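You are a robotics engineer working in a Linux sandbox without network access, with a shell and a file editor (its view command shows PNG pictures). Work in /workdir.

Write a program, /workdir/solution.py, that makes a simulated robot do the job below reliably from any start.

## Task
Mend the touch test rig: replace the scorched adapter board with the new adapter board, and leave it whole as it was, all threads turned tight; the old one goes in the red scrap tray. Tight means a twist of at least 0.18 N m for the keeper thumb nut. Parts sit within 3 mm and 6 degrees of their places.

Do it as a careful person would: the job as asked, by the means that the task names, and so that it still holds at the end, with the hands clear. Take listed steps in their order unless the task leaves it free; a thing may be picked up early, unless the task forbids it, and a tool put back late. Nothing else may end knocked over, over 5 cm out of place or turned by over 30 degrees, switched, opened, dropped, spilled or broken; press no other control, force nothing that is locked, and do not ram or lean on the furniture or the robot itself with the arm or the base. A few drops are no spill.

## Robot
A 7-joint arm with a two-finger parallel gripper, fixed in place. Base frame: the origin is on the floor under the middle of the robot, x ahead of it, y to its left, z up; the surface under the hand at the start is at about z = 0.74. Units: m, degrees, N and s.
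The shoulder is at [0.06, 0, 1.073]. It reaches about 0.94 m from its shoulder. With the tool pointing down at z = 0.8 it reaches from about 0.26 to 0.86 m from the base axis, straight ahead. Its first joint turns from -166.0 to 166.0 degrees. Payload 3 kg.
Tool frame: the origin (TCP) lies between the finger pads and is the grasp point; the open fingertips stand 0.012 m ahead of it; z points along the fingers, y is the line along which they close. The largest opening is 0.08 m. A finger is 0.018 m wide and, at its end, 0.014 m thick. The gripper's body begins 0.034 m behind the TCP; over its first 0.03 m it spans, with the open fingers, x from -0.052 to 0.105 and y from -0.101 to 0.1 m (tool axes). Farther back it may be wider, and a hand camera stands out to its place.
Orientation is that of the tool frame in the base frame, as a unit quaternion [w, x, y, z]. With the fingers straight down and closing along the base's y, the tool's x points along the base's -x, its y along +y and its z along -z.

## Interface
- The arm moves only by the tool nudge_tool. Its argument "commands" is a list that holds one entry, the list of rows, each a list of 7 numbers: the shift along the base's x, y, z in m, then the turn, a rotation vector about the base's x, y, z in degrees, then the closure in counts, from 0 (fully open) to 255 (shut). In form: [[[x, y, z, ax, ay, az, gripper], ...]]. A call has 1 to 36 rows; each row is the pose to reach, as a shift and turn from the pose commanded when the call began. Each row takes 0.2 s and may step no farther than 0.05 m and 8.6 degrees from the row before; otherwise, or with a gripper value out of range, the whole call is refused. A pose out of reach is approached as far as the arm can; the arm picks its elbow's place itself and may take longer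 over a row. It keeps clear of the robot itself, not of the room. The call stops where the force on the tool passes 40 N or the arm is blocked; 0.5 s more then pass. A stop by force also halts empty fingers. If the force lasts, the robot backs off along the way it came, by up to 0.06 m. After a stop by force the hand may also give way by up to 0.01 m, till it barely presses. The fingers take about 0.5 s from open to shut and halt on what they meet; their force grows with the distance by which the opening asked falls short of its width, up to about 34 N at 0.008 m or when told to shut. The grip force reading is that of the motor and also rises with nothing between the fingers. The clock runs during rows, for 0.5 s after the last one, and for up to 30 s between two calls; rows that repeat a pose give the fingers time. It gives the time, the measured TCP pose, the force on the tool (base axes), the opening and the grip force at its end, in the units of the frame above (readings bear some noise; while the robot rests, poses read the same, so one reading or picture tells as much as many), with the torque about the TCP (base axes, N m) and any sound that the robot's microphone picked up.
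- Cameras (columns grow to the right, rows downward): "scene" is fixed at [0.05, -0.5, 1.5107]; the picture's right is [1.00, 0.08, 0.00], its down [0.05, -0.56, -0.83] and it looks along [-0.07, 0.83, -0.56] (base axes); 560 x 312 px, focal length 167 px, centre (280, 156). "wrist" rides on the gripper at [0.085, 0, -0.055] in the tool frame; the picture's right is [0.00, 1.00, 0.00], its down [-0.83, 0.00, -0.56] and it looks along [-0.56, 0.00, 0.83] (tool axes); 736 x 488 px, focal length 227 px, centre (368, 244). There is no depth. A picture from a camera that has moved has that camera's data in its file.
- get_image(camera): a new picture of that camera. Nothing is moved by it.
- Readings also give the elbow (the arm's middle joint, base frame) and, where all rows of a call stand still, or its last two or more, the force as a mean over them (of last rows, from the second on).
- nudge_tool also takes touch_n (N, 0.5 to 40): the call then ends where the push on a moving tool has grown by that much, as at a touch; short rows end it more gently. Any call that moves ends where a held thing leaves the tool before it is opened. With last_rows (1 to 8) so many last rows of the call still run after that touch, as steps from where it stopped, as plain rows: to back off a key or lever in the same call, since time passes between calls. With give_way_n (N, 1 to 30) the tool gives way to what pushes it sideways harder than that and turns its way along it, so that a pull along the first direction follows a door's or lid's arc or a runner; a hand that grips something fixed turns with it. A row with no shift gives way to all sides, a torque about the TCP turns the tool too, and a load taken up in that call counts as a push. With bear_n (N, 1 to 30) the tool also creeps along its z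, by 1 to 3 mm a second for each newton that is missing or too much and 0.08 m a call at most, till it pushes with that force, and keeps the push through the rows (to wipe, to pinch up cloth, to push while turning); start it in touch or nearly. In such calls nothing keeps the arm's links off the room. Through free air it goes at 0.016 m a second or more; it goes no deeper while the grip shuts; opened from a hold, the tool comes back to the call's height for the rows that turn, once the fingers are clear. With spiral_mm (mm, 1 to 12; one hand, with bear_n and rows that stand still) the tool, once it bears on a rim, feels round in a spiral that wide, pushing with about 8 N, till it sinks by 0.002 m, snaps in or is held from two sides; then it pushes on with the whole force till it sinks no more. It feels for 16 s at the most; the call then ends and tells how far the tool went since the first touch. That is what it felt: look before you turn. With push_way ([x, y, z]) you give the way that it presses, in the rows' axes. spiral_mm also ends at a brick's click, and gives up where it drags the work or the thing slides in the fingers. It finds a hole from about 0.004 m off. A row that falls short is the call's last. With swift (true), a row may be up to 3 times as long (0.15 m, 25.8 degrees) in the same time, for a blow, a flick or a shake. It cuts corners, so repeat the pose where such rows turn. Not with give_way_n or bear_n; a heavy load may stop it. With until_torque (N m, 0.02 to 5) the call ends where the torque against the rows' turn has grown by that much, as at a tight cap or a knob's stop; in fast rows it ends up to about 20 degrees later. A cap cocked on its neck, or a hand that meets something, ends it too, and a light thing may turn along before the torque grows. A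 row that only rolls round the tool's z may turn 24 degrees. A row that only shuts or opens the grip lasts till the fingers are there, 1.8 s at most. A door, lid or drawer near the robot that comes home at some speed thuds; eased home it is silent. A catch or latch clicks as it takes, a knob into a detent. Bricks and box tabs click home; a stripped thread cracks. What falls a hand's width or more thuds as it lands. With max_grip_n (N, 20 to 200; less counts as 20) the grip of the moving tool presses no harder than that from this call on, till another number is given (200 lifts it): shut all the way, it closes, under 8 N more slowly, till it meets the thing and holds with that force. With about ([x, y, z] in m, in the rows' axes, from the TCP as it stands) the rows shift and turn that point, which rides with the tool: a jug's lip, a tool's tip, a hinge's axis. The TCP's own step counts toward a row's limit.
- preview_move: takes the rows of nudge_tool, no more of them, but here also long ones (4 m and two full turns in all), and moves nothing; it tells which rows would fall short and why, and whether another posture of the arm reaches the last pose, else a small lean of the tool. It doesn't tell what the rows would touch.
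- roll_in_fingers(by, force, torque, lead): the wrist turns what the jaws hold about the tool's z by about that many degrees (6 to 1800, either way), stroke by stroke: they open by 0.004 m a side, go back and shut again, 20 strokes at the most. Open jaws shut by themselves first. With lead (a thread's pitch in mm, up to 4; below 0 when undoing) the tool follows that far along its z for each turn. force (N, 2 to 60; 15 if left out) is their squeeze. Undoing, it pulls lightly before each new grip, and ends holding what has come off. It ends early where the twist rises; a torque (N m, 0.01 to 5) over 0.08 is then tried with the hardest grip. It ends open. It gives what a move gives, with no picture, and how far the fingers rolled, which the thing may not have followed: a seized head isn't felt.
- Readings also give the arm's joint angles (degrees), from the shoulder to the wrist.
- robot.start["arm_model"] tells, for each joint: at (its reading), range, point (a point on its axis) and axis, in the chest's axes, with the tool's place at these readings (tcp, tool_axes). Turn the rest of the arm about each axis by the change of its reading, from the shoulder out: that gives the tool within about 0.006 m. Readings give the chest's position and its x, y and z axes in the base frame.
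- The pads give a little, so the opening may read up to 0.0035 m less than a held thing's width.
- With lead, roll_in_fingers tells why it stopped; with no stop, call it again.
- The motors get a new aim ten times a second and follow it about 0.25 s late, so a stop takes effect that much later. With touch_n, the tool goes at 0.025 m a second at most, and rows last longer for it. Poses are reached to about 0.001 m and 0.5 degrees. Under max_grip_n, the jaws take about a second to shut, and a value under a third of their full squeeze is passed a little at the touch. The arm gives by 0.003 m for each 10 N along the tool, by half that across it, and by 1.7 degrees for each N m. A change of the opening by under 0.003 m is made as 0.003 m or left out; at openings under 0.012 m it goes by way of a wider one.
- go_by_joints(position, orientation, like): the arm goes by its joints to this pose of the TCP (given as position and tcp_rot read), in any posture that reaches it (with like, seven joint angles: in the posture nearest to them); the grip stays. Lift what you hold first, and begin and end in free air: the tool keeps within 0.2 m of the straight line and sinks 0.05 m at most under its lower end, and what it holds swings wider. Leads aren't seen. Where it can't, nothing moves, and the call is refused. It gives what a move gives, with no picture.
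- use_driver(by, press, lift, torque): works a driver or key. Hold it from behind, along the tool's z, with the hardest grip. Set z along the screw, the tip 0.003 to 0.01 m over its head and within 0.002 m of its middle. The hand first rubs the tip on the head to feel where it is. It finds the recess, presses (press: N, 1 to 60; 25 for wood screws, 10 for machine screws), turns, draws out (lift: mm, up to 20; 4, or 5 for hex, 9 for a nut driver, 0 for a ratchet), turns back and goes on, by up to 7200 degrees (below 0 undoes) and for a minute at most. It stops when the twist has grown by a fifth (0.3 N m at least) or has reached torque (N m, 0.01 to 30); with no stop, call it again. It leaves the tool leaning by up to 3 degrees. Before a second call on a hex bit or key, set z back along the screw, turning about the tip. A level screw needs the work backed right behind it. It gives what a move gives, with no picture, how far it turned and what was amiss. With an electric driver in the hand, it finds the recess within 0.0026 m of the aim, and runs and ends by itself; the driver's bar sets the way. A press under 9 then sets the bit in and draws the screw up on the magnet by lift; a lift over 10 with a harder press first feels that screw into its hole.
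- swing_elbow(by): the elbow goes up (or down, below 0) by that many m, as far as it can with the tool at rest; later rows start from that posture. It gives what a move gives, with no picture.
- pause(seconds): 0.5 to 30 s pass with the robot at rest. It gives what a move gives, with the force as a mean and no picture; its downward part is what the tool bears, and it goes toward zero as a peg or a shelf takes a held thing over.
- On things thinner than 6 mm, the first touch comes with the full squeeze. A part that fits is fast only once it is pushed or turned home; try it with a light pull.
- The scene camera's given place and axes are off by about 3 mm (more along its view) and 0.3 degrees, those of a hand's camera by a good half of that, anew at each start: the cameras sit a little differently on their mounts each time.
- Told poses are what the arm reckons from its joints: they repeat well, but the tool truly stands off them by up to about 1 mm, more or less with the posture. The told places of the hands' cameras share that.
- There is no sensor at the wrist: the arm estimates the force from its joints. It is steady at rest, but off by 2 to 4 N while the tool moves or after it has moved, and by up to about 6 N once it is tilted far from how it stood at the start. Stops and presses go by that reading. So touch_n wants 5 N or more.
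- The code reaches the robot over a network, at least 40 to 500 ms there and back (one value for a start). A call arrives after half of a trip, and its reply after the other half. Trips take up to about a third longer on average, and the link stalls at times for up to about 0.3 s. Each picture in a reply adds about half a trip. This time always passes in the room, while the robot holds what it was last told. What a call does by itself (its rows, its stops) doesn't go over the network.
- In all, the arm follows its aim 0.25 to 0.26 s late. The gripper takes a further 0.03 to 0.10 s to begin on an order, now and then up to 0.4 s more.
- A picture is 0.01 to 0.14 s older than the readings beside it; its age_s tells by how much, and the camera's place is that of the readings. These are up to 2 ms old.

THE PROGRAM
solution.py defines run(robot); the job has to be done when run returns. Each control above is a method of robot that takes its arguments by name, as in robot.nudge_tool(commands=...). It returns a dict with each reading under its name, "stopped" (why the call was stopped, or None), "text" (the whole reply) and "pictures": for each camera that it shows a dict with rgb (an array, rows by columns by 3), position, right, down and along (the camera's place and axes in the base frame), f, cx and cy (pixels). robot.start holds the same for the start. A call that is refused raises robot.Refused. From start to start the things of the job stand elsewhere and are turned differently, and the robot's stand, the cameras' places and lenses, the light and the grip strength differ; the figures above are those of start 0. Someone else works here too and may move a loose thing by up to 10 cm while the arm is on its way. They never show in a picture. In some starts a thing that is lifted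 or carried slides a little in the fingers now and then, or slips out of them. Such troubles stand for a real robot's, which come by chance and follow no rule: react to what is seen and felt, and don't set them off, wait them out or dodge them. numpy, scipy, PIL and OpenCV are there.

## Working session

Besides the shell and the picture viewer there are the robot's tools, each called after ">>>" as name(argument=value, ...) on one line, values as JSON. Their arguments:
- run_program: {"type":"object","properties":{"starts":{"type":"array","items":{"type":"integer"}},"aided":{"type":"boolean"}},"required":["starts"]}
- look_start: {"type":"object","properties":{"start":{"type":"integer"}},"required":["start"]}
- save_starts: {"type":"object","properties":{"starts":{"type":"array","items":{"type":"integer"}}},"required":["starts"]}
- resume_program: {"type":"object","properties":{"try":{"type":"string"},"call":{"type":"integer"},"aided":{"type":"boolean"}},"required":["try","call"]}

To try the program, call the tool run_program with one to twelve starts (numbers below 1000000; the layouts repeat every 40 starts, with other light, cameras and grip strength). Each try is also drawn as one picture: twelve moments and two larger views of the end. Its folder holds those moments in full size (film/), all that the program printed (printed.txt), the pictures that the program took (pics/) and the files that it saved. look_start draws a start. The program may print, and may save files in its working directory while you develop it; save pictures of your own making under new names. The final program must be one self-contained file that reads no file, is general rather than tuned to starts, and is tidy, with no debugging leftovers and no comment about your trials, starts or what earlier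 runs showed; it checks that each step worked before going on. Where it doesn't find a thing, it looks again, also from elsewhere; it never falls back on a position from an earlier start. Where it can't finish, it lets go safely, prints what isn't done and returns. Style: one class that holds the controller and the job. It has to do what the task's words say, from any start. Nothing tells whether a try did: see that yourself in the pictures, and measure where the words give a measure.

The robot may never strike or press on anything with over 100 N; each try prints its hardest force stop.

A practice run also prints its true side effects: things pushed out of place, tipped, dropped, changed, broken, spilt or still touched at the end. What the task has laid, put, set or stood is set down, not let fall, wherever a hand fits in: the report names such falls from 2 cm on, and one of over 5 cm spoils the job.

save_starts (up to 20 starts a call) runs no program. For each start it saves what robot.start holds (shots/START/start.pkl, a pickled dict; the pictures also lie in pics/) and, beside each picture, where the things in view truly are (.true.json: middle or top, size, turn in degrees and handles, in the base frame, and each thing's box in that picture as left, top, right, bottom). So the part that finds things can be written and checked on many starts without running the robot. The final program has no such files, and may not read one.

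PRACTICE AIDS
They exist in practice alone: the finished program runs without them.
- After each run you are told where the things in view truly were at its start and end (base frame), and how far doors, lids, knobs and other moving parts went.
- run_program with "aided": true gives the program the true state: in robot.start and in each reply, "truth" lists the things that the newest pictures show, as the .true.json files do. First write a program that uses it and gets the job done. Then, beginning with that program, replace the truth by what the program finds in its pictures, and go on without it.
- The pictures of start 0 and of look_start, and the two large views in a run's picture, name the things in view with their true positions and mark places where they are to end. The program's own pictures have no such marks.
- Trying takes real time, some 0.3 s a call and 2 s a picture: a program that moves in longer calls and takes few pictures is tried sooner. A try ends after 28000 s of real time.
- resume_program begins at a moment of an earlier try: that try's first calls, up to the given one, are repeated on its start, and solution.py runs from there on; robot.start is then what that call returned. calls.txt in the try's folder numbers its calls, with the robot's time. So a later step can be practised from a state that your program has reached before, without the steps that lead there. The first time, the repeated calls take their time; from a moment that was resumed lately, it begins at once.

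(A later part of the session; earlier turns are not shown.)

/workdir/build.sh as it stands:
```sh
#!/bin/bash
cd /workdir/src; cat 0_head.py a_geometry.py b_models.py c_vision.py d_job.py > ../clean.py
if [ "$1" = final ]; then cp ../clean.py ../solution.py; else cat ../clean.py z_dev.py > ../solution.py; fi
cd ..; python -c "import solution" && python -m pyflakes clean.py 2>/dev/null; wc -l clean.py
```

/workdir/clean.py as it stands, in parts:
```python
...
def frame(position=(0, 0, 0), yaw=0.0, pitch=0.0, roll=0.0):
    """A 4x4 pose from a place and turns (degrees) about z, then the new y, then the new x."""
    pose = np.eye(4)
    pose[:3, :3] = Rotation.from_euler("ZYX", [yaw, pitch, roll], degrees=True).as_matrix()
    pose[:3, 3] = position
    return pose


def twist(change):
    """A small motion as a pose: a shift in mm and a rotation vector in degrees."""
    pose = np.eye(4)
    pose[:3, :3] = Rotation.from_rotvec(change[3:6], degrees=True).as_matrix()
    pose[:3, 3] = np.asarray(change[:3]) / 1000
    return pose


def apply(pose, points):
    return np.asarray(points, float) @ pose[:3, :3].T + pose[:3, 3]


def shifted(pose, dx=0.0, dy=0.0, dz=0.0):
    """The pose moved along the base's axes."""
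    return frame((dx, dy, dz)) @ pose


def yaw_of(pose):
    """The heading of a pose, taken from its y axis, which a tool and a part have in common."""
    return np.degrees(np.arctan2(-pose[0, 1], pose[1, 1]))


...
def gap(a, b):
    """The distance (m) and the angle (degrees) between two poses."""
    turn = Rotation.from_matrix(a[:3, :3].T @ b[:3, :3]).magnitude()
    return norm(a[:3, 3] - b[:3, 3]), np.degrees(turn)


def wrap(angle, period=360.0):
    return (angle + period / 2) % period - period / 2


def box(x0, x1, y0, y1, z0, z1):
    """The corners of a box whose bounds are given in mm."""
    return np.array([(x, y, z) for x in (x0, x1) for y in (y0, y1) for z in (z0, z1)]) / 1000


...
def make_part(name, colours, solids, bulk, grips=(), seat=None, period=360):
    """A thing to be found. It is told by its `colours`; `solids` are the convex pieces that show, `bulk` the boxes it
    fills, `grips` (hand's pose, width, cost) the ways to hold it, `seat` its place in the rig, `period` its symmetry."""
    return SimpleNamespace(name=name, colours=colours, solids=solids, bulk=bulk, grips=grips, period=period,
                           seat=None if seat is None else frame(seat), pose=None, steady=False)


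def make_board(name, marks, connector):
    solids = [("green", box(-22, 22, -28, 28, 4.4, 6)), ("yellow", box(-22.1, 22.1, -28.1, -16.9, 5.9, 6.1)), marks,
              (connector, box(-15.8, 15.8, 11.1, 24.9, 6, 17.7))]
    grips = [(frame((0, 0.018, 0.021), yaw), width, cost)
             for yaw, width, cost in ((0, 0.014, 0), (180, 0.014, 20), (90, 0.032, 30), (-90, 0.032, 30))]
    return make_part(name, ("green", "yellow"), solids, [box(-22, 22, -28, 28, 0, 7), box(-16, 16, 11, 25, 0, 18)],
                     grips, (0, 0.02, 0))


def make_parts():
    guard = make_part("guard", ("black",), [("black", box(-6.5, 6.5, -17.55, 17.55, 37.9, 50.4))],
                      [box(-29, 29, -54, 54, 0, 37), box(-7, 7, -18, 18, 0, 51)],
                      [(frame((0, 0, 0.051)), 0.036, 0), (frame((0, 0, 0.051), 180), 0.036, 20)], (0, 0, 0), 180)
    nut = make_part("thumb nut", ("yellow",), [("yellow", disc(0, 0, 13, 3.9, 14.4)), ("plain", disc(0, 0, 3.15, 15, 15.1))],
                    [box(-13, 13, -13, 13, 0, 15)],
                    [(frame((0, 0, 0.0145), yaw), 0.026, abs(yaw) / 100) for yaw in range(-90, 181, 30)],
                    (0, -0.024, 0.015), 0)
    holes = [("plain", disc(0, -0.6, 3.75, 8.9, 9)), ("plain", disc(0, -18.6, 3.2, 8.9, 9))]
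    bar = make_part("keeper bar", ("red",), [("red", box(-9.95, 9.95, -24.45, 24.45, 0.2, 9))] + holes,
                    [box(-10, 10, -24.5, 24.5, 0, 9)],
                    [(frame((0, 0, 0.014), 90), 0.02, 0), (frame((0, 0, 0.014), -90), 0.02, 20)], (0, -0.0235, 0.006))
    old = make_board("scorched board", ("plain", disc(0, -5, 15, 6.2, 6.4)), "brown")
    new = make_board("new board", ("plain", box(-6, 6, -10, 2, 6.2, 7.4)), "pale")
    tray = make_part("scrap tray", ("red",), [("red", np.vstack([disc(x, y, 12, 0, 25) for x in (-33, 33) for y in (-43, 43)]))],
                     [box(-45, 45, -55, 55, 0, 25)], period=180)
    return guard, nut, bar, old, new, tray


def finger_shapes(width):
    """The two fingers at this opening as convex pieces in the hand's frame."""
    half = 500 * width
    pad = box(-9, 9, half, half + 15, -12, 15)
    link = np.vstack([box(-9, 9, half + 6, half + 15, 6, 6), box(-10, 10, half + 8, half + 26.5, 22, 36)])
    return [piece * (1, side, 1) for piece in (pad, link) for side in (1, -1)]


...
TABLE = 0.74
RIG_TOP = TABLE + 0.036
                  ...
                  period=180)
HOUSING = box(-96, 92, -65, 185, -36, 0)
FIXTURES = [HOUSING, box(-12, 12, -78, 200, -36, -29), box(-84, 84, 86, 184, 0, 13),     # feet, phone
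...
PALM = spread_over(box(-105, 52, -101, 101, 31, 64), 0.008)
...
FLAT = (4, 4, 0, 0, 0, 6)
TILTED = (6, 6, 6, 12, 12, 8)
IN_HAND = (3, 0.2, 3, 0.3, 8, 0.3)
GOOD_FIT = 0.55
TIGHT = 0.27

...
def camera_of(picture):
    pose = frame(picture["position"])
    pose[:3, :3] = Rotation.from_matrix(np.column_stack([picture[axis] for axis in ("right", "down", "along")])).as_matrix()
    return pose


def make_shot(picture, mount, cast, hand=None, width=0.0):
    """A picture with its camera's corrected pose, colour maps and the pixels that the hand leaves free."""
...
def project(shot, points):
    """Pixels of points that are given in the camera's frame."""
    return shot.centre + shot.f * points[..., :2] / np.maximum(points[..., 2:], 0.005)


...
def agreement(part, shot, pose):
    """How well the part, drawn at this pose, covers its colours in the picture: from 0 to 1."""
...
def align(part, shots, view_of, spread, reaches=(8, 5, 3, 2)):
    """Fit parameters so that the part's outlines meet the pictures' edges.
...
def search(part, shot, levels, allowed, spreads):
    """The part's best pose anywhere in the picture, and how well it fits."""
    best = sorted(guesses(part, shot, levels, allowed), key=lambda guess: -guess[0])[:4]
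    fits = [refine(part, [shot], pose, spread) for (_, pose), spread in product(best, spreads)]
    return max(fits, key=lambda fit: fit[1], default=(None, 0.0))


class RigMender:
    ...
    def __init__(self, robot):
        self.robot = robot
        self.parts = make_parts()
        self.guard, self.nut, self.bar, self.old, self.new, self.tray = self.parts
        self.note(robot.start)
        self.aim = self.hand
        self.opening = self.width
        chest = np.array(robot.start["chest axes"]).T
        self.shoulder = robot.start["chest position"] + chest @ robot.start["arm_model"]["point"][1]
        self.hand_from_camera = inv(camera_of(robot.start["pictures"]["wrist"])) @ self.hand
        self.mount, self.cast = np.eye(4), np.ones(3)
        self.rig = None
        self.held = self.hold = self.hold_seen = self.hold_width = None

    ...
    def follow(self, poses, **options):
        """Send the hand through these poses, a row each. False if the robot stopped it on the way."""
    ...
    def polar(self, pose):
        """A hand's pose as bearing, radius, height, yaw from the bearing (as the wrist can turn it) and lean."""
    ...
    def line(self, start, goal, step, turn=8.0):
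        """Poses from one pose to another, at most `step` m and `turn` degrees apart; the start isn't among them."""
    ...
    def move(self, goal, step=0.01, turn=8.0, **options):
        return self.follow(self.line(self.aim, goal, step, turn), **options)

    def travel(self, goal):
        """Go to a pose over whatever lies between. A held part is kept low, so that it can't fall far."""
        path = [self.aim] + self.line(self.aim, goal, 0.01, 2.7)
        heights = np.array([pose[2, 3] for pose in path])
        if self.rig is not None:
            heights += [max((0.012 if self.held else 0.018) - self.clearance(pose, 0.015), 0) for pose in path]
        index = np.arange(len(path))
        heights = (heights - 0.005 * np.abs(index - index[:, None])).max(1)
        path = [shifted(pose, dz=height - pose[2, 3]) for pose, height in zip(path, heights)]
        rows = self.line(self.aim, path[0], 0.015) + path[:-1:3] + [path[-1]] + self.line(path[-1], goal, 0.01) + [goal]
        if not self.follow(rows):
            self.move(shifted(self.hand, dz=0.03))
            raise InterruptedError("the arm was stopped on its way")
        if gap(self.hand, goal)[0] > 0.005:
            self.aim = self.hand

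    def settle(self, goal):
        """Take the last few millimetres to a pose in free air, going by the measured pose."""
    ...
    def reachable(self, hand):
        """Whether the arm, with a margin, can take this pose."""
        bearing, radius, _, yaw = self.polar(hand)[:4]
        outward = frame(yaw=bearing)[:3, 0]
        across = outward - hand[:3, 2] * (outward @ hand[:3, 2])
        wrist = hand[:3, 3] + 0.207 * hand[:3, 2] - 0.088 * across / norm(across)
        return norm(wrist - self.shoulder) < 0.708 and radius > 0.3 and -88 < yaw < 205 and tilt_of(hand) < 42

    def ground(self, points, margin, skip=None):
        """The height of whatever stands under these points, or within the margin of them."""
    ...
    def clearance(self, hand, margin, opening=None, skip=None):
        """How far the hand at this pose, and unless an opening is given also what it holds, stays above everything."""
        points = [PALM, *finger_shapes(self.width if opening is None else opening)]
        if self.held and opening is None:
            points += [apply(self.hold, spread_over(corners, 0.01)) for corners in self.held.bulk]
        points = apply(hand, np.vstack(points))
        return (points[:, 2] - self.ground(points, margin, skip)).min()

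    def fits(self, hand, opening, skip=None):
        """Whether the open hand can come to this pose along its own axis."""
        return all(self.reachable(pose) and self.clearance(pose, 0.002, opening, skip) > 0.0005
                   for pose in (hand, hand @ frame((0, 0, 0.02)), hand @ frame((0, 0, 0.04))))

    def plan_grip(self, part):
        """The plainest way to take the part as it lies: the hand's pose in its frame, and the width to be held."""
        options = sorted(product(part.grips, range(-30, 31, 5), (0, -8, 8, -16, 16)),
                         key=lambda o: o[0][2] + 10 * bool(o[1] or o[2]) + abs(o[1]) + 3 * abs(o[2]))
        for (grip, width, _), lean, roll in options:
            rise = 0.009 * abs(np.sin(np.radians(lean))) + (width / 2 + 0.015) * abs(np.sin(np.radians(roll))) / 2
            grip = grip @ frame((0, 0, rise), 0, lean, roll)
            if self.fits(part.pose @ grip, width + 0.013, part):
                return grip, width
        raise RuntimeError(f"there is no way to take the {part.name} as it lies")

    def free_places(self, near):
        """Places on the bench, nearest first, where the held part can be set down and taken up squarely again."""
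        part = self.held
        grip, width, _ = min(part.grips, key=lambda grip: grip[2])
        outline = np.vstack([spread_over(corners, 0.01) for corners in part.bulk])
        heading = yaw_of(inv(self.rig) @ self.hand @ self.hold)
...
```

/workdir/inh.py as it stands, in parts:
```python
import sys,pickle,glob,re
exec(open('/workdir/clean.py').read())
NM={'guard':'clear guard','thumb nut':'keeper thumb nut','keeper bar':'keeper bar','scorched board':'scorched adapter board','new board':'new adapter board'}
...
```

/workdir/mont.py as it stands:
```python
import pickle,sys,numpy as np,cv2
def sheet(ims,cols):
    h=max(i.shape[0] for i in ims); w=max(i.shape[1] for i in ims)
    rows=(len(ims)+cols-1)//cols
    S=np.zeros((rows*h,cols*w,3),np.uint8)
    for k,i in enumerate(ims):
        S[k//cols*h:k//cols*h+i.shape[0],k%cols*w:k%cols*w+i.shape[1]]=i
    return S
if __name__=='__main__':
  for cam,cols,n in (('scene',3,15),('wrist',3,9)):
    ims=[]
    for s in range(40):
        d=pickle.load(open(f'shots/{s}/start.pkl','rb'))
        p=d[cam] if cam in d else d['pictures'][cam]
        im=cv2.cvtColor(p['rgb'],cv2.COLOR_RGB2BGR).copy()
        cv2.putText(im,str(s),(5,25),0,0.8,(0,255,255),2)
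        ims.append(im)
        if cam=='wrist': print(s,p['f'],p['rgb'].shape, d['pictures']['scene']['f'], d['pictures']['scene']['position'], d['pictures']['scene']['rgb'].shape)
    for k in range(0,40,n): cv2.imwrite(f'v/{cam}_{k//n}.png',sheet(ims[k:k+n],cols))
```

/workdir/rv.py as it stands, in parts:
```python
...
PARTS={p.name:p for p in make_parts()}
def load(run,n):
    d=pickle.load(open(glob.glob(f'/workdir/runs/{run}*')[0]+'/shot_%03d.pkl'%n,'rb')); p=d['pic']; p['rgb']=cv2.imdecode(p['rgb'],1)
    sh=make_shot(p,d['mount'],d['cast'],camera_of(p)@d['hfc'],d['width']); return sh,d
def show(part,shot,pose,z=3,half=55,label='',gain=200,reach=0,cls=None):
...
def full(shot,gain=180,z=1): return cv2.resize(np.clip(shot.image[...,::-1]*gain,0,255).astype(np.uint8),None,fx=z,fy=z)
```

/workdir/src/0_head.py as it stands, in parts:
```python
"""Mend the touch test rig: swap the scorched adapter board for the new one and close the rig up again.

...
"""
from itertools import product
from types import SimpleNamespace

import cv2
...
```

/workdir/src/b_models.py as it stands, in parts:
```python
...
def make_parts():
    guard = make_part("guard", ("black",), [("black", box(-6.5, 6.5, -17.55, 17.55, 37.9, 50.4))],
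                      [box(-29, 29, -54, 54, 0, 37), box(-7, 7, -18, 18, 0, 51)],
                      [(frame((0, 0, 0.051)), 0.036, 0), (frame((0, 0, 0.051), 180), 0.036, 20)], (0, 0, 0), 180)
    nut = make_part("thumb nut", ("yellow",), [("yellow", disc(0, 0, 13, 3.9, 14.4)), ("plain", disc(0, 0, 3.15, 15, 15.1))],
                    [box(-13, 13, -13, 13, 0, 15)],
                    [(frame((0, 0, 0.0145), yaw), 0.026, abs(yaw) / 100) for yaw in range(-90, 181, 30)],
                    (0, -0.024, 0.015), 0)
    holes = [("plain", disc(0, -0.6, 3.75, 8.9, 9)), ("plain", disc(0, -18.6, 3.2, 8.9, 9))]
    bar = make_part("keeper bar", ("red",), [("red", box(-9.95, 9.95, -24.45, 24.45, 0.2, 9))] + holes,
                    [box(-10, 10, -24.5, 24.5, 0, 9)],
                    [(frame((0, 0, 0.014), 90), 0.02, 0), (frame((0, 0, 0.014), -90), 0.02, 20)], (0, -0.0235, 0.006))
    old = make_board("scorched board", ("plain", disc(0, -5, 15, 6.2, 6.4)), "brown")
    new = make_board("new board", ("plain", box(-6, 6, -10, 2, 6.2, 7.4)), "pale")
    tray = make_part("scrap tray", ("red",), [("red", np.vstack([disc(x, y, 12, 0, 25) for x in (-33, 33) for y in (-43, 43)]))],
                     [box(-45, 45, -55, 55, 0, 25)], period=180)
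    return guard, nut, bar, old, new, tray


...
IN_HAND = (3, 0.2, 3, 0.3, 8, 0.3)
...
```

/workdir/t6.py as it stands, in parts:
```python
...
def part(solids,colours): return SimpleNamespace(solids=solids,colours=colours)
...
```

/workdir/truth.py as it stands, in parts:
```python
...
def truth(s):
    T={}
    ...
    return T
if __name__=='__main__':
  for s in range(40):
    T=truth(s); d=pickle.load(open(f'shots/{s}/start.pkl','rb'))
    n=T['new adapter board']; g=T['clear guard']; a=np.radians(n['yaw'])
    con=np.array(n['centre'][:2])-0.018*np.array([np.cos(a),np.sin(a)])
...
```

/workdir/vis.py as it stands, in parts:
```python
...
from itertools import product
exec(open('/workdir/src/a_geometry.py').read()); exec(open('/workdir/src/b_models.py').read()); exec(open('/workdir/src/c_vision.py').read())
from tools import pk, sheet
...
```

```bash
cd /workdir; python - <<'E'
import re
p='src/b_models.py'; s=open(p).read()
s=s.replace('box(-6.5, 6.5, -17.55, 17.55, 37.9, 50.4)','box(-6, 6, -17.55, 17.55, 37.4, 51)')
open(p,'w').write(s)
E
./build.sh; cat > t10.py <<'E'
exec(open('/workdir/rv.py').read())
import sys
from multiprocessing import Pool
def see(part,shot,hold):
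    view=inv(shot.camera)@shot.hand
    def fit(changes,spread,n):
        starts=sorted((twist(c)@hold for c in changes),key=lambda s:-agreement(part,shot,shot.hand@s))
        out=[]
        for start in starts[:n]:
            change,met=align(part,[shot],lambda c,_:view@twist(c)@start,spread,(4,3,2))
            h=twist(change)@start
            out.append((h,np.sqrt(met*agreement(part,shot,shot.hand@h))))
        return max(out,key=lambda o:o[1])
    a=fit([(0,0,z,0,0,0) for z in range(-12,7,2)],(0,0.2,3,0,0,0),1)
    b=fit([(x,0,z,0,l,0) for x,z,l in product(range(-9,10,3),range(-12,4,3),range(-30,31,10))],IN_HAND,4)
    return a,b
def job(f):
    run=f.split('/')[-2]; n=int(f[-7:-4]); d=pickle.load(open(f,'rb'))
    if not d['held']: return None
    sh,d=load(run,n); part=PARTS[d['held']]
    # first picture of this hold gives the geometric hold
    k=n
    while pickle.load(open(f[:-7]+'%03d.pkl'%(k-1),'rb'))['held']==d['held']: k-=1
    if k==n or n>k+2: return None
    hold=pickle.load(open(f[:-7]+'%03d.pkl'%k,'rb'))['hold']
    res=[]
    for pert in [(0,0,0,0,0,0),(0,0,5,0,0,0),(3,0,0,0,0,0),(0,0,3,0,8,0),(0,0,3,0,-15,0)]:
        a,b=see(part,sh,twist(pert)@hold)
        e=lambda h:(*(apply(h,part.seat[:3,3]*0)-apply(hold,(0,0,0)))[[0,2]]*1000,Rotation.from_matrix((h@inv(hold))[:3,:3]).as_rotvec(degrees=True)[1])
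        res.append((*e(a[0]),a[1],*e(b[0]),b[1]))
    return d['held'],run,n,np.array(res)
fs=sorted(glob.glob('/workdir/runs/017*/shot_*.pkl'))
with Pool(8) as P: R=[r for r in P.map(job,fs) if r]
pickle.dump(R,open('/workdir/v/inh.pkl','wb'))
np.set_printoptions(precision=2,suppress=True,linewidth=200)
for name in PARTS:
    A=np.array([r[3] for r in R if r[0]==name])
    if not len(A): continue
    print(name,len(A))
    print('  sunk z',np.percentile(A[:,0,1],[0,10,50,90,100]),'q',np.percentile(A[:,0,3],[0,10,50,100]),'| z after 5mm',np.percentile(A[:,1,1]-A[:,0,1],[0,100]))
    for k,l in enumerate(['none','z5','x3','lean8','lean15']): print('  ',l,'gain',np.percentile(A[:,k,7]-A[:,k,3],[0,10,50,90,100]),'free x',np.percentile(A[:,k,4],[0,50,100]),'lean',np.percentile(A[:,k,6],[0,50,100]))
E
nproc; time python t10.py
```

```text
989 clean.py
2
guard 35
  sunk z [-5.33 -0.26  0.09  0.66  0.98] q [0.76 0.9  0.97 0.99] | z after 5mm [-0.03  0.05]
   none gain [0.   0.   0.01 0.02 0.07] free x [-8.02  7.79 16.49] lean [-29.75  -7.61  10.26]
   z5 gain [-0.    0.    0.01  0.02  0.22] free x [-5.02  8.92 15.55] lean [-27.24 -12.21   7.07]
   x3 gain [-0.01 -0.01  0.    0.28  0.3 ] free x [-15.58   8.28  13.35] lean [-20.29 -12.26  16.63]
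   lean8 gain [-0.24 -0.    0.    0.02  0.12] free x [-27.02   8.18  13.5 ] lean [-20.44  -9.2   25.11]
   lean15 gain [-0.01 -0.01  0.    0.27  0.3 ] free x [-14.41   5.22  16.45] lean [-31.35  -4.27  14.32]
thumb nut 31
  sunk z [-1.59 -0.48  0.28  4.49  7.21] q [0.74 0.84 0.87 0.96] | z after 5mm [-0.01  0.01]
   none gain [-0.    0.    0.01  0.06  0.15] free x [-0.24  2.1   3.73] lean [-2.19 -1.17  0.78]
   z5 gain [-0.    0.    0.02  0.07  0.16] free x [-0.15  1.9   3.25] lean [-2.02 -1.06  0.87]
   x3 gain [-0.    0.    0.04  0.14  0.16] free x [-0.22  2.44  3.73] lean [-2.3  -1.43  1.03]
   lean8 gain [0.13 0.17 0.2  0.28 0.32] free x [-0.29  1.89  3.2 ] lean [-1.79 -0.97  0.52]
   lean15 gain [0.28 0.31 0.35 0.42 0.47] free x [-0.24  2.11  3.49] lean [-2.19 -1.2   0.19]
keeper bar 22
  sunk z [-0.51 -0.28  0.48  1.02  1.32] q [0.65 0.73 0.9  0.95] | z after 5mm [-0.24  0.03]
   none gain [-0.    0.    0.02  0.18  0.27] free x [-0.16  1.4   3.68] lean [-1.28 -0.33  0.24]
   z5 gain [-0.01  0.    0.02  0.19  0.22] free x [-0.39  1.38  3.69] lean [-1.2  -0.27  0.3 ]
   x3 gain [0.01 0.02 0.14 0.23 0.28] free x [-0.3   1.44  3.68] lean [-1.51 -0.29  0.24]
   lean8 gain [0.27 0.31 0.37 0.46 0.48] free x [-0.31  1.23  3.74] lean [-1.34 -0.27  0.22]
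   lean15 gain [0.4  0.45 0.48 0.58 0.64] free x [-0.17  1.42  3.7 ] lean [-1.31 -0.28  0.42]
scorched board 11
  sunk z [-0.34 -0.25  0.14  0.4   0.46] q [0.73 0.73 0.76 0.78] | z after 5mm [-0.02  0.01]
   none gain [0.   0.   0.01 0.03 0.03] free x [-0.88 -0.07  0.53] lean [-0.27  0.06  0.4 ]
   z5 gain [-0.    0.    0.01  0.03  0.03] free x [-0.88 -0.04  0.53] lean [-0.15  0.09  0.44]
   x3 gain [0.2  0.24 0.27 0.31 0.31] free x [-0.93 -0.14  0.53] lean [-0.27  0.06  0.46]
   lean8 gain [0.2  0.2  0.23 0.26 0.26] free x [-0.87 -0.07  0.61] lean [-0.27  0.08  0.41]
   lean15 gain [0.27 0.29 0.3  0.33 0.36] free x [-0.9  -0.05  0.57] lean [-0.22  0.09  0.42]
new board 20
  sunk z [-3.62 -0.55  0.21  0.71  0.81] q [0.73 0.77 0.83 0.91] | z after 5mm [-0.01  0.01]
   none gain [-0.03 -0.01  0.02  0.07  0.1 ] free x [-4.82 -0.62  0.9 ] lean [-1.26 -0.15 26.12]
   z5 gain [-0.01 -0.    0.02  0.07  0.1 ] free x [-16.65  -0.58   0.86] lean [-1.25 -0.18 37.83]
   x3 gain [0.02 0.18 0.31 0.37 0.48] free x [-5.02 -0.6   0.85] lean [-1.28 -0.17 26.25]
   lean8 gain [0.2  0.22 0.26 0.29 0.32] free x [-5.44 -0.6   0.8 ] lean [-1.25 -0.16 32.45]
   lean15 gain [0.29 0.3  0.34 0.38 0.48] free x [-1.14 -0.57  0.9 ] lean [-1.27 -0.15  0.72]
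real	0m47.075s
user	1m28.371s
sys	0m2.020s
```

```bash
cd /workdir; cat > t11.py <<'E'
exec(open('/workdir/rv.py').read())
pad=make_part("pad",("black",),[("black",box(-32.5,32.5,-40.5,40.5,0,0.5)),("plain",box(-16,16,-22,22,0.6,12.5))],[box(-16,16,-22,22,0,12.5)],period=180)
ims=[]
for D in sorted(glob.glob('/workdir/runs/017*'))+sorted(glob.glob('/workdir/runs/016*')):
    run=D.split('/')[-1]
    sh,d=load(run+'/',2) if 0 else (None,None)
    d=pickle.load(open(D+'/shot_002.pkl','rb')); p=d['pic']; p['rgb']=cv2.imdecode(p['rgb'],1)
    e=pickle.load(open(D+'/shot_007.pkl','rb')); rig=e['rig']
    sh=make_shot(p,e['mount'],d['cast'],camera_of(p)@d['hfc'],d['width'])
    def ok(place,level):
        x,y,_=apply(inv(rig),place); return -0.3<x<0.125 and 0.2<y<0.6
    pose,q=search(pad,sh,[TABLE],ok,[FLAT])
    if pose is None: print(run,None); continue
    R=inv(rig)@pose; print(run,np.round(R[:2,3]*1000),round(wrap(yaw_of(R),180)),round(q,2))
    ims.append(show(pad,sh,pose,3,45,run))
cv2.imwrite('/workdir/v/a.png',np.vstack([np.hstack(ims[k:k+5]) for k in (0,5)]))
E
python t11.py
```

```text
017_start0 [-61. 307.] 0 0.63
017_start10 [-60. 307.] 0 0.59
017_start11 [-52. 299.] -89 0.32
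017_start12 [-60. 307.] 0 0.59
017_start13 [-60. 307.] 0 0.61
017_start14 [-59. 306.] 0 0.62
017_start15 None
017_start2 [-60. 307.] 0 0.62
017_start3 [-60. 307.] 0 0.61
017_start5 None
017_start7 [-59. 307.] 0 0.63
017_start9 [-60. 307.] 0 0.6
016_start1 [-51. 298.] -90 0.33
016_start17 [-60. 307.] 0 0.64
016_start36 None
016_start6 [-39. 298.] 90 0.32
```

View /workdir/v/a.png

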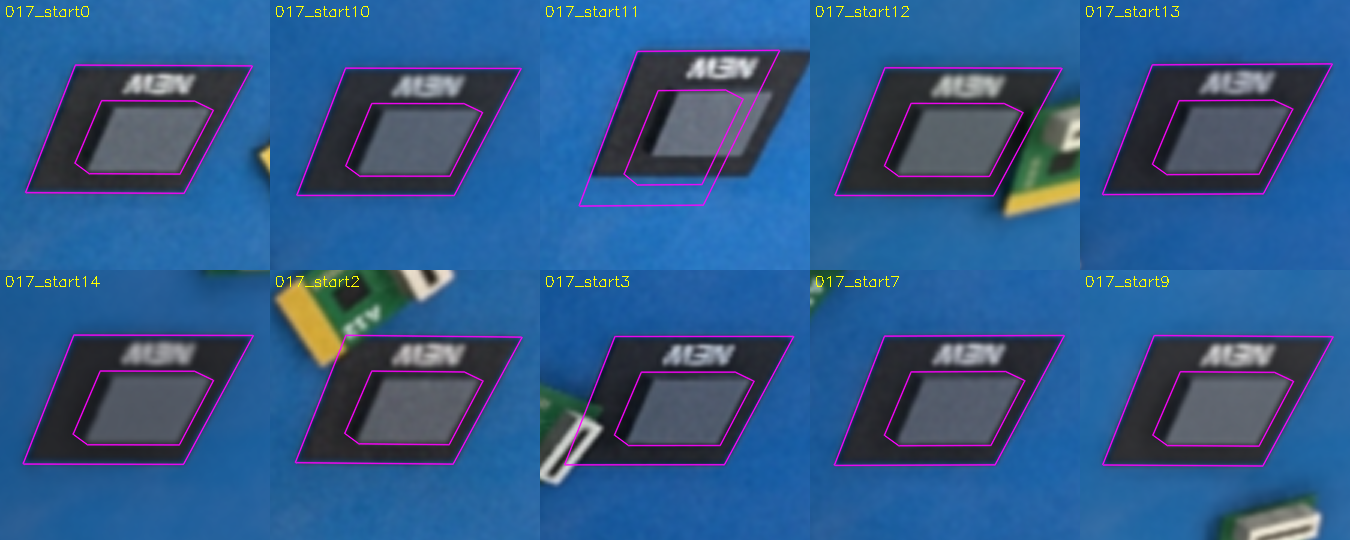

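```bash
cd /workdir; cp -r src src_v1; python - <<'E'
p='src/b_models.py'; s=open(p).read()
def rep(a,b,n=1):
    global s
    assert s.count(a)>=1,a
    s=s.replace(a,b)
rep('''    fills, `grips` (hand's pose, width, cost) the ways to hold it, `seat` its place in the rig, `period` its symmetry."""''',
    '''    fills, `grips` the ways to hold it, the plainest first, `seat` its place in the rig, `period` its symmetry."""''')
rep("pose=None, steady=False)\n",'''pose=None, quality=1.0, steady=False)


def make_grip(place, yaw, width, cost, slack=0.0):
    """A way to hold a part: the hand's pose in its frame, the width held, and how far the hand may shift along it."""
    return SimpleNamespace(pose=frame(np.array(place) / 1000, yaw), width=width / 1000, cost=cost, slack=slack / 1000)
''')
rep('''    grips = [(frame((0, 0.018, 0.021), yaw), width, cost)
             for yaw, width, cost in ((0, 0.014, 0), (180, 0.014, 20), (90, 0.032, 30), (-90, 0.032, 30))]
''','''    grips = [make_grip((0, 18, 21), *way) for way in ((0, 14, 0, 10), (180, 14, 20, 10), (90, 32, 30, 5), (-90, 32, 30, 5))]
''')
rep("[(frame((0, 0, 0.051)), 0.036, 0), (frame((0, 0, 0.051), 180), 0.036, 20)]","[make_grip((0, 0, 51), 0, 36, 0), make_grip((0, 0, 51), 180, 36, 20)]")
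rep("[(frame((0, 0, 0.0145), yaw), 0.026, abs(yaw) / 100) for yaw in range(-90, 181, 30)]","[make_grip((0, 0, 14.5), wrap(yaw), 26, abs(wrap(yaw)) / 100) for yaw in range(0, 360, 30)]")
rep('''                    [(frame((0, 0, 0.014), 90), 0.02, 0), (frame((0, 0, 0.014), -90), 0.02, 20)], (0, -0.0235, 0.006))''',
    '''                    [make_grip((0, 0, 14), *way) for way in ((90, 20, 0, 12), (-90, 20, 20, 12), (0, 49, 40), (180, 49, 50))],
                    (0, -0.0235, 0.006))''')
i=s.index("HOUSING = "); j=s.index("PALM = ")
s=s[:i]+'''HOUSING = box(-95, 93, -65, 183, -36, 0)
FIXTURES = [HOUSING,
            box(-12, 12, -78, 198, -36, -29),       # feet
            box(-84, 84, 86, 183, 0, 11),           # phone
            box(60, 85, -50, 50, 0, 5),             # lamps
            box(-35, 35, -60, 60, 0, 7),            # rim
            box(-3, 3, -27, -21, 0, 28),            # stud
            box(-3, 3, -44, -38, 0, 15),            # pin
            box(-76, -44, 285, 329, -36, -23.5)]    # stand for new boards
'''+s[j:]
rep("IN_HAND = (3, 0.2, 3, 0.3, 8, 0.3)\n","SUNK = (0, 0.2, 3, 0, 0, 0)\nTURNED = (3, 0.2, 3, 0.3, 8, 0.3)\n")
rep("TIGHT = 0.27","TIGHT = 0.25")
open(p,'w').write(s)

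p='src/d_job.py'; s=open(p).read()
def method(name,new):
    global s
    i=s.index('    def %s('%name); 
    import re
    m=re.search(r'\n\n(    def |    # ---|\ndef )',s[i:]); j=i+m.start()
    s=s[:i]+new.strip('\n')+s[j:] if new.strip() else s[:i]+s[j+2:]
rep("self.held = self.hold = self.hold_seen = self.hold_width = None","self.held = self.hold = self.hold_width = None")
method('travel','''
    def travel(self, goal):
        """Go to a pose over whatever lies between. A held part is kept low, so that it can't fall far."""
        path = [self.aim] + self.line(self.aim, goal, 0.008 if self.held else 0.011, 2.7)
        heights = np.array([pose[2, 3] for pose in path])
        if self.rig is not None:
            heights += [max((0.01 if self.held else 0.018) - self.clearance(pose, 0.012), 0) for pose in path]
        index = np.arange(len(path))
        heights = (heights - 0.006 * np.abs(index - index[:, None])).max(1)
        path = [shifted(pose, dz=height - pose[2, 3]) for pose, height in zip(path, heights)]
        rows = self.line(self.aim, path[0], 0.015) + path[:-1:3] + [path[-1]] + self.line(path[-1], goal, 0.01) + [goal]
        if not self.follow(rows):
            self.move(shifted(self.hand, dz=0.03))
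            raise InterruptedError("the arm was stopped on its way")
        if gap(self.hand, goal)[0] > 0.005:
            self.aim = self.hand
''')
method('plan_grip','''
    def plan_grip(self, part):
        """The plainest way to take the part as it lies: the grip, the hand's pose in the part's frame, the opening."""
        def cost(option):
            grip, lean, roll, shift, play, rise = option
            return grip.cost + 10 * bool(lean) + abs(lean) + 40 * bool(roll) + 3 * abs(roll) + 15 * abs(shift) \\
                + 12 * (play < 0.01) + 4000 * rise

        options = product(part.grips, range(-30, 31, 5), (0, -8, 8, -16, 16), (0, -1, 1), (0.013, 0.006), (0, 0.004))
        for grip, lean, roll, shift, play, rise in sorted(options, key=cost):
            rise += 0.009 * abs(np.sin(np.radians(lean))) + (grip.width / 2 + 0.015) * abs(np.sin(np.radians(roll))) / 2
            hand = grip.pose @ frame((shift * grip.slack, 0, rise), 0, lean, roll)
            if (grip.slack or not shift) and self.fits(part.pose @ hand, grip.width + play, part):
                return grip, hand, grip.width + play
        raise RuntimeError(f"there is no way to take the {part.name} as it lies")
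''')
open(p,'w').write(s)
E
./build.sh; cat > t12.py <<'E'
exec(open('/workdir/clean.py').read())
from truth import truth
import pickle,time,sys
def fake(s):
    T=truth(s); d=pickle.load(open(f'shots/{s}/start.pkl','rb')); j=object.__new__(RigMender)
    j.parts=make_parts(); j.guard,j.nut,j.bar,j.old,j.new,j.tray=j.parts; j.held=None; j.width=0.03
    j.shoulder=np.array(d['chest position'])+np.array(d['chest axes']).T@d['arm_model']['point'][1]
    g=T['clear guard']; j.rig=frame((*g['centre'][:2],RIG_TOP),g['yaw']+90)
    j.tray.pose=j.rig@frame((-0.01,-0.285,-0.036)); j.guard.pose=j.rig@frame((-0.16,0,-0.036))
    return j,T
def desc(part,r):
    g,h,o=r; R=inv(g.pose)@h
    return 'grip%d x%.0f z%.0f rot%s play%.0f'%([id(x) for x in part.grips].index(id(g)),R[0,3]*1e3,R[2,3]*1e3,np.round(Rotation.from_matrix(R[:3,:3]).as_rotvec(degrees=True)[:2]),(o-g.width)*1e3)
if __name__=='__main__':
  for s in range(40):
    j,T=fake(s); n=T['new adapter board']
    out=[]
    for ax in ([0] if n['tilt']<2 else range(0,360,90)):
        pose=frame(n['centre'],n['yaw']+90)@twist([0,0,0,n['tilt']*np.cos(np.radians(ax)),n['tilt']*np.sin(np.radians(ax)),0])@frame((0,0,-0.009))
        j.new.pose=pose; t=time.time()
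        try: out.append(desc(j.new,j.plan_grip(j.new)))
        except RuntimeError: out.append('NONE %.0fs'%(time.time()-t))
    R=inv(j.rig)@pose
    if out!=['grip0 x0 z0 rot[0. 0.] play13']: print(s,np.round(R[:2,3]*1e3),round(yaw_of(R)),n['tilt'],' | '.join(out).replace(' x0','').replace(' z0','').replace(' play13','').replace(' rot[0. 0.]',''))
E
time python t12.py
```

```text
1005 clean.py
1 [ 32. 356.] 114 0 grip2 z3 rot[ 0. 20.]
4 [ -6. 373.] -52 0 grip3 z5 rot[ 0. 30.]
5 [-14. 292.] -89 5 grip1 | grip2 | grip1 | grip1
6 [-39. 351.] 11 16 grip0 | grip0 z3 rot[  0. -20.] | grip0 x-10 z2 rot[  0. -10.] | grip0
8 [-65. 397.] -35 0 grip2 z2 rot[  0. -15.]
9 [ 21. 366.] 108 0 grip0 z2 rot[ 0. 10.]
10 [ 41. 246.] 120 0 grip3
12 [-53. 365.] 103 5 grip0 z2 rot[  0. -15.] | grip0 z1 rot[ 0. -5.] | grip0 | grip0
13 [ 11. 226.] -20 6 grip0 z4 | grip0 | grip0 | grip0 z1 rot[0. 5.]
15 [-65. 246.] 71 6 grip0 z1 rot[0. 5.] | grip0 | grip0 | grip0 z1 rot[0. 5.]
16 [ 63. 241.] 67 0 NONE 1s
17 [-49. 222.] -140 0 grip0 x-10 z5 rot[ 0. -5.]
20 [-68. 243.] -131 5 grip0 | grip0 | grip2 | grip0
21 [-71. 366.] -85 0 grip1
22 [ 60. 220.] 172 0 NONE 1s
23 [-88. 341.] 109 21 grip0 | grip0 | grip0 play6 | grip0
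24 [ 58. 221.] -145 0 NONE 1s
26 [ 36. 262.] 107 0 grip0 z3 rot[ 0. 20.]
27 [-105.  255.] -162 6 grip0 | grip0 | grip3 z1 rot[0. 5.] | grip0 z1 rot[0. 5.]
28 [ 19. 263.] 123 0 grip0 z2 rot[ 0. 15.]
30 [-110.  303.] -131 13 grip0 | grip0 z1 rot[ 0. -5.] | grip2 z6 rot[  0. -10.] | grip0 z2 rot[ 0. 15.]
31 [  8. 267.] 152 0 grip0 x10 z2 rot[ 0. 10.]
32 [-142.  363.] -101 0 grip1
33 [-39. 375.] -74 0 grip2 z3 rot[  0. -20.]
34 [-74. 366.] 75 4 grip0 | grip0 | grip0 | grip0
35 [-11. 385.] -145 0 grip0 z2 rot[ 0. 10.]
36 [-44. 283.] 120 27 grip2 z2 rot[ 0. 15.] | grip0 | grip1 play6 | grip0 z3 rot[ 0. 20.]
38 [-106.  230.] -57 0 grip1
39 [ 38. 248.] -117 0 NONE 1s
real	0m4.839s
user	0m4.845s
sys	0m0.077s
```

```bash
cd /workdir; cat > t13.py <<'E'
exec(open('/workdir/t12.py').read().split("if __name__")[0])
for s in range(40):
    j,T=fake(s); l=T.get('test rig leaflet')
    if l and s<3: print(l)
    if l: print(s,np.round(apply(inv(j.rig),l['centre'])*1e3),round(wrap(l['yaw']+90-yaw_of(j.rig))),end=' ; ')
print()
for s in (16,22,24,39):
    j,T=fake(s); n=T['new adapter board']; pose=frame(n['centre'],n['yaw']+90)@frame((0,0,-0.009)); j.new.pose=pose
    print(s,'polar',np.round(j.polar(pose@j.new.grips[0].pose),2))
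    for k,g in enumerate(j.new.grips):
        o=''
        for lean in range(-30,31,10):
            h=pose@g.pose@frame((0,0,0.004),0,lean)
            P=apply(h,PALM); F=apply(h,np.vstack(finger_shapes(g.width+0.006)))
            o+=' %s%s p%.0f f%.0f |'%('R' if j.reachable(h) else '-','R' if j.reachable(h@frame((0,0,.04))) else '-',(P[:,2]-j.ground(P,0.002,j.new)).min()*1e3,(F[:,2]-j.ground(F,0.002,j.new)).min()*1e3)
        print('  ',k,'yaw %.0f'%j.polar(pose@g.pose)[3],o)
E
python t13.py
```

```text
16 polar [75.68  0.83  0.76 36.32  0.    0.  ]
   0 yaw 36  RR p-48 f10 | RR p-29 f11 | -- p-39 f12 | -- p-51 f13 | -- p-63 f12 | -- p-74 f11 | -- p-86 f10 |
   1 yaw 216  -- p-138 f10 | -- p-120 f11 | -- p-101 f12 | -- p-80 f13 | -- p-59 f12 | -- p-37 f11 | -- p-21 f10 |
   2 yaw 126  -- p-142 f10 | -- p-127 f11 | -- p-107 f12 | -- p-83 f13 | -- p-56 f12 | -R p-27 f11 | -R p-21 f10 |
   3 yaw -54  -R p-28 f10 | -R p-15 f11 | -- p-3 f12 | -- p-14 f13 | -- p-29 f12 | -- p-43 f11 | -- p-55 f10 |
22 polar [ 17.29   0.8    0.76 154.71   0.     0.  ]
   0 yaw 155  -- p-132 f-37 | -- p-117 f-36 | -- p-97 f-35 | -- p-73 f-34 | RR p-46 f-35 | RR p-15 f-36 | RR p-21 f-37 |
   1 yaw -25  RR p-48 f-37 | RR p-29 f-36 | RR p-10 f-35 | -- p2 f-34 | -- p-14 f-35 | -- p-29 f-36 | -- p-41 f-37 |
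   2 yaw -115  -- p-125 f-17 | -- p-107 f1 | -- p-88 f1 | -- p-68 f2 | -- p-49 f-2 | -- p-55 f-5 | -- p-66 f-14 |
   3 yaw 65  RR p-83 f-14 | RR p-64 f-5 | RR p-48 f-2 | -- p-58 f2 | -- p-68 f1 | -- p-79 f1 | -- p-90 f-17 |
24 polar [ 23.84   0.84   0.76 191.16   0.     0.  ]
   0 yaw 191  -- p-184 f-28 | -- p-169 f-30 | -- p-149 f-32 | -- p-126 f-34 | -- p-100 f-35 | RR p-72 f-36 | RR p-43 f-37 |
   1 yaw 11  RR p-48 f-37 | RR p-32 f-36 | -- p-48 f-35 | -- p-64 f-34 | -- p-79 f-32 | -- p-92 f-30 | -- p-104 f-28 |
   2 yaw -79  -- p-41 f-28 | -- p-54 f-30 | -- p-67 f-32 | -- p-81 f-34 | -- p-94 f-35 | -- p-107 f-36 | -- p-118 f-21 |
   3 yaw 101  -- p-182 f-21 | -- p-166 f-36 | -- p-146 f-35 | -- p-124 f-34 | -- p-101 f-32 | -- p-76 f-30 | -- p-52 f-28 |
39 polar [ 26.27   0.73   0.76 216.73   0.     0.  ]
   0 yaw 217  -- p-154 f10 | -- p-137 f11 | -- p-118 f12 | -- p-96 f13 | -- p-74 f12 | -- p-51 f11 | -- p-29 f10 |
   1 yaw 37  RR p-48 f10 | RR p-37 f11 | RR p-49 f12 | RR p-62 f13 | RR p-75 f12 | -- p-87 f11 | -- p-98 f10 |
   2 yaw -53  RR p-28 f10 | RR p-15 f11 | RR p-15 f12 | RR p-31 f13 | RR p-47 f12 | RR p-61 f11 | -- p-72 f10 |
   3 yaw 127  -- p-157 f10 | RR p-142 f11 | RR p-122 f12 | RR p-99 f13 | RR p-72 f12 | RR p-43 f11 | RR p-21 f10 |
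```

```bash
cd /workdir; python - <<'E'
exec(open('/workdir/rv.py').read())
for D in sorted(glob.glob('/workdir/runs/01[67]*')):
    rig=pickle.load(open(D+'/shot_007.pkl','rb'))['rig']; seen={}
    for f in sorted(glob.glob(D+'/shot_*.pkl'))[:12]:
        for t in pickle.load(open(f,'rb'))['truth'] or []: seen.setdefault(t['name'],t)
    l=seen.get('test rig leaflet')
    if D.endswith('017_start0'): print(l); print(list(seen))
    if l: print(D[-11:],np.round(apply(inv(rig),l['centre'])*1e3),round(wrap(l['yaw']+90-yaw_of(rig))),l['tilt'],l['size'])
E
python - <<'E'
import cv2,numpy as np
ims=[cv2.resize(cv2.imread(f'/workdir/shots/{s}/pics/000_scene.png'),None,fx=1.3,fy=1.3) for s in (16,22,24,39)]
cv2.imwrite('/workdir/v/a.png',np.vstack([np.hstack(ims[:2]),np.hstack(ims[2:])]))
E
```

```text
/016_start1 [214.  24.  97.] -12 0 [0.42, 0.193, 0.265]
016_start17 [234. 116.  97.] -2 0 [0.42, 0.193, 0.265]
016_start36 [210. 129.  97.] 0 0 [0.42, 0.193, 0.265]
/016_start6 [244.  24.  97.] -13 0 [0.42, 0.193, 0.265]
{'name': 'test rig leaflet', 'centre': [0.912, 0.165, 0.873], 'size': [0.42, 0.193, 0.265], 'yaw': -107.0, 'tilt': 0, 'foot_top_z': [0.74, 1.005]}
['new adapter board', 'keeper bar', 'keeper thumb nut', 'clear guard', 'scorched adapter board', 'red scrap tray', 'test rig leaflet']
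/017_start0 [249.  78.  97.] -17 0 [0.42, 0.193, 0.265]
017_start10 [256. -32.  97.] -1 0 [0.42, 0.193, 0.265]
017_start11 [251.  -2.  97.] 14 0 [0.42, 0.193, 0.265]
017_start12 [281.  60.  97.] 3 0 [0.42, 0.193, 0.265]
017_start13 [245.  57.  97.] -6 0 [0.42, 0.193, 0.265]
017_start14 [197. -12.  97.] -2 0 [0.42, 0.193, 0.265]
017_start15 [260.  12.  97.] -4 0 [0.42, 0.193, 0.265]
/017_start2 [249.  71.  97.] -9 0 [0.42, 0.193, 0.265]
/017_start3 [260. -49.  97.] 7 0 [0.42, 0.193, 0.265]
/017_start5 [229.   4.  97.] 6 0 [0.42, 0.193, 0.265]
/017_start7 [260.  64.  97.] 13 0 [0.42, 0.193, 0.265]
/017_start9 [284.  69.  97.] -4 0 [0.42, 0.193, 0.265]
```

View /workdir/v/a.png

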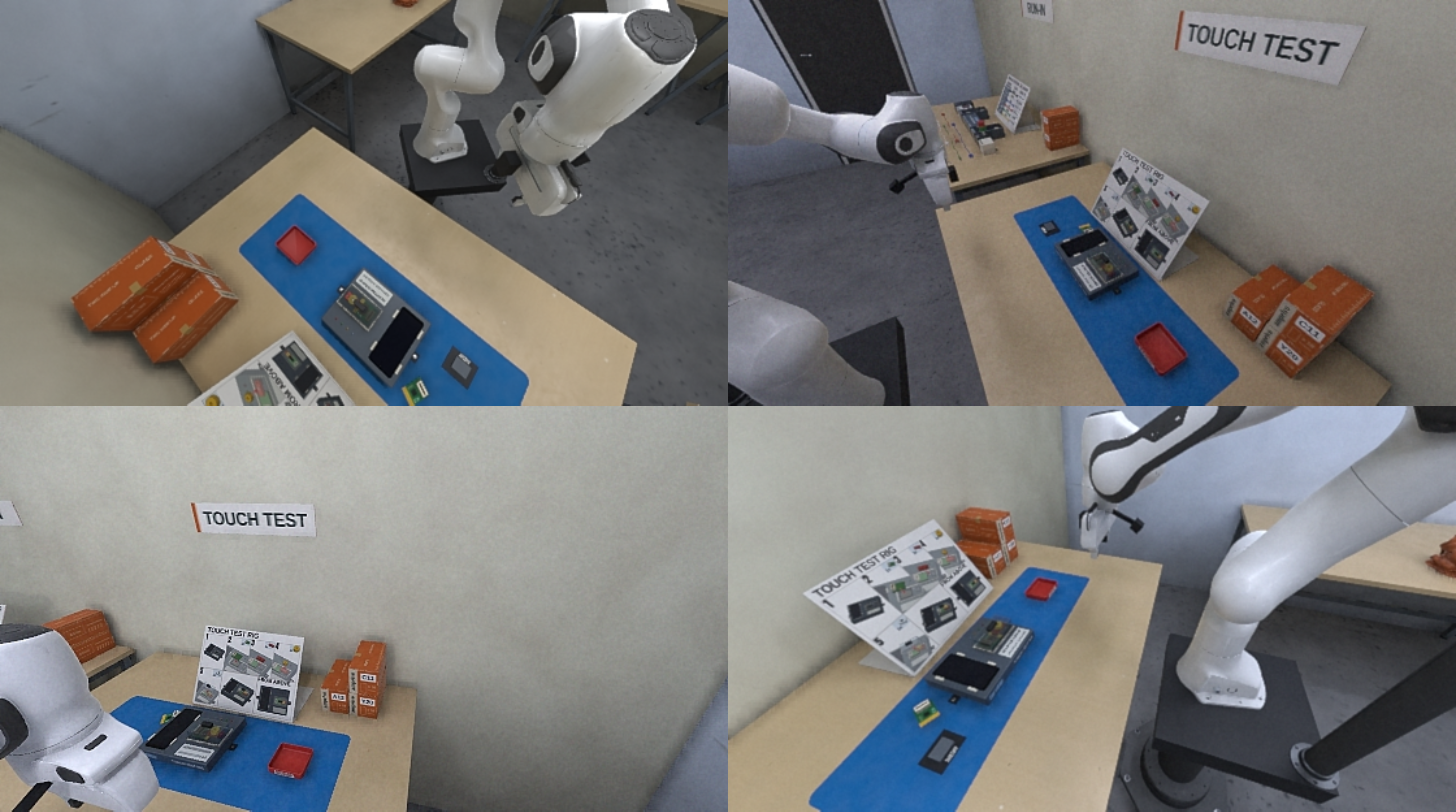

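```bash
cd /workdir; cat > t14.py <<'E'
exec(open('/workdir/rv.py').read())
def overview(D):
    d=pickle.load(open(D+'/shot_002.pkl','rb')); p=d['pic']; p['rgb']=cv2.imdecode(p['rgb'],1)
    e=pickle.load(open(D+'/shot_007.pkl','rb'))
    l=[t for t in d['truth'] if 'leaflet' in t['name']][0]
    return make_shot(p,e['mount'],d['cast'],camera_of(p)@d['hfc'],d['width']),e['rig'],frame((*l['centre'][:2],TABLE),l['yaw']+90)
if __name__=='__main__':
    ims=[]
    for D in sorted(glob.glob('/workdir/runs/01[67]*'))[:4]:
        sh,rig,L=overview(D); im=full(sh)
        if len(ims)==3: im=np.dstack([(sh.colours['white']*255).astype(np.uint8)]*3)
        for q,c in (([(-96.5,-210,0),(-96.5,210,0),(96.5,210,265),(96.5,-210,265)],(255,0,255)),([(-96.5,-210,0),(-96.5,210,0),(40,210,265),(40,-210,265)],(0,255,0))):
            cv2.polylines(im,[np.round(project(sh,apply(inv(sh.camera)@L,np.array(q)/1000))).astype(np.int32)],True,c,1)
        ims.append(im[180:450])
    cv2.imwrite('/workdir/v/a.png',np.vstack([np.hstack(ims[:2]),np.hstack(ims[2:])]))
E
python t14.py
```

```text
(no output)
```

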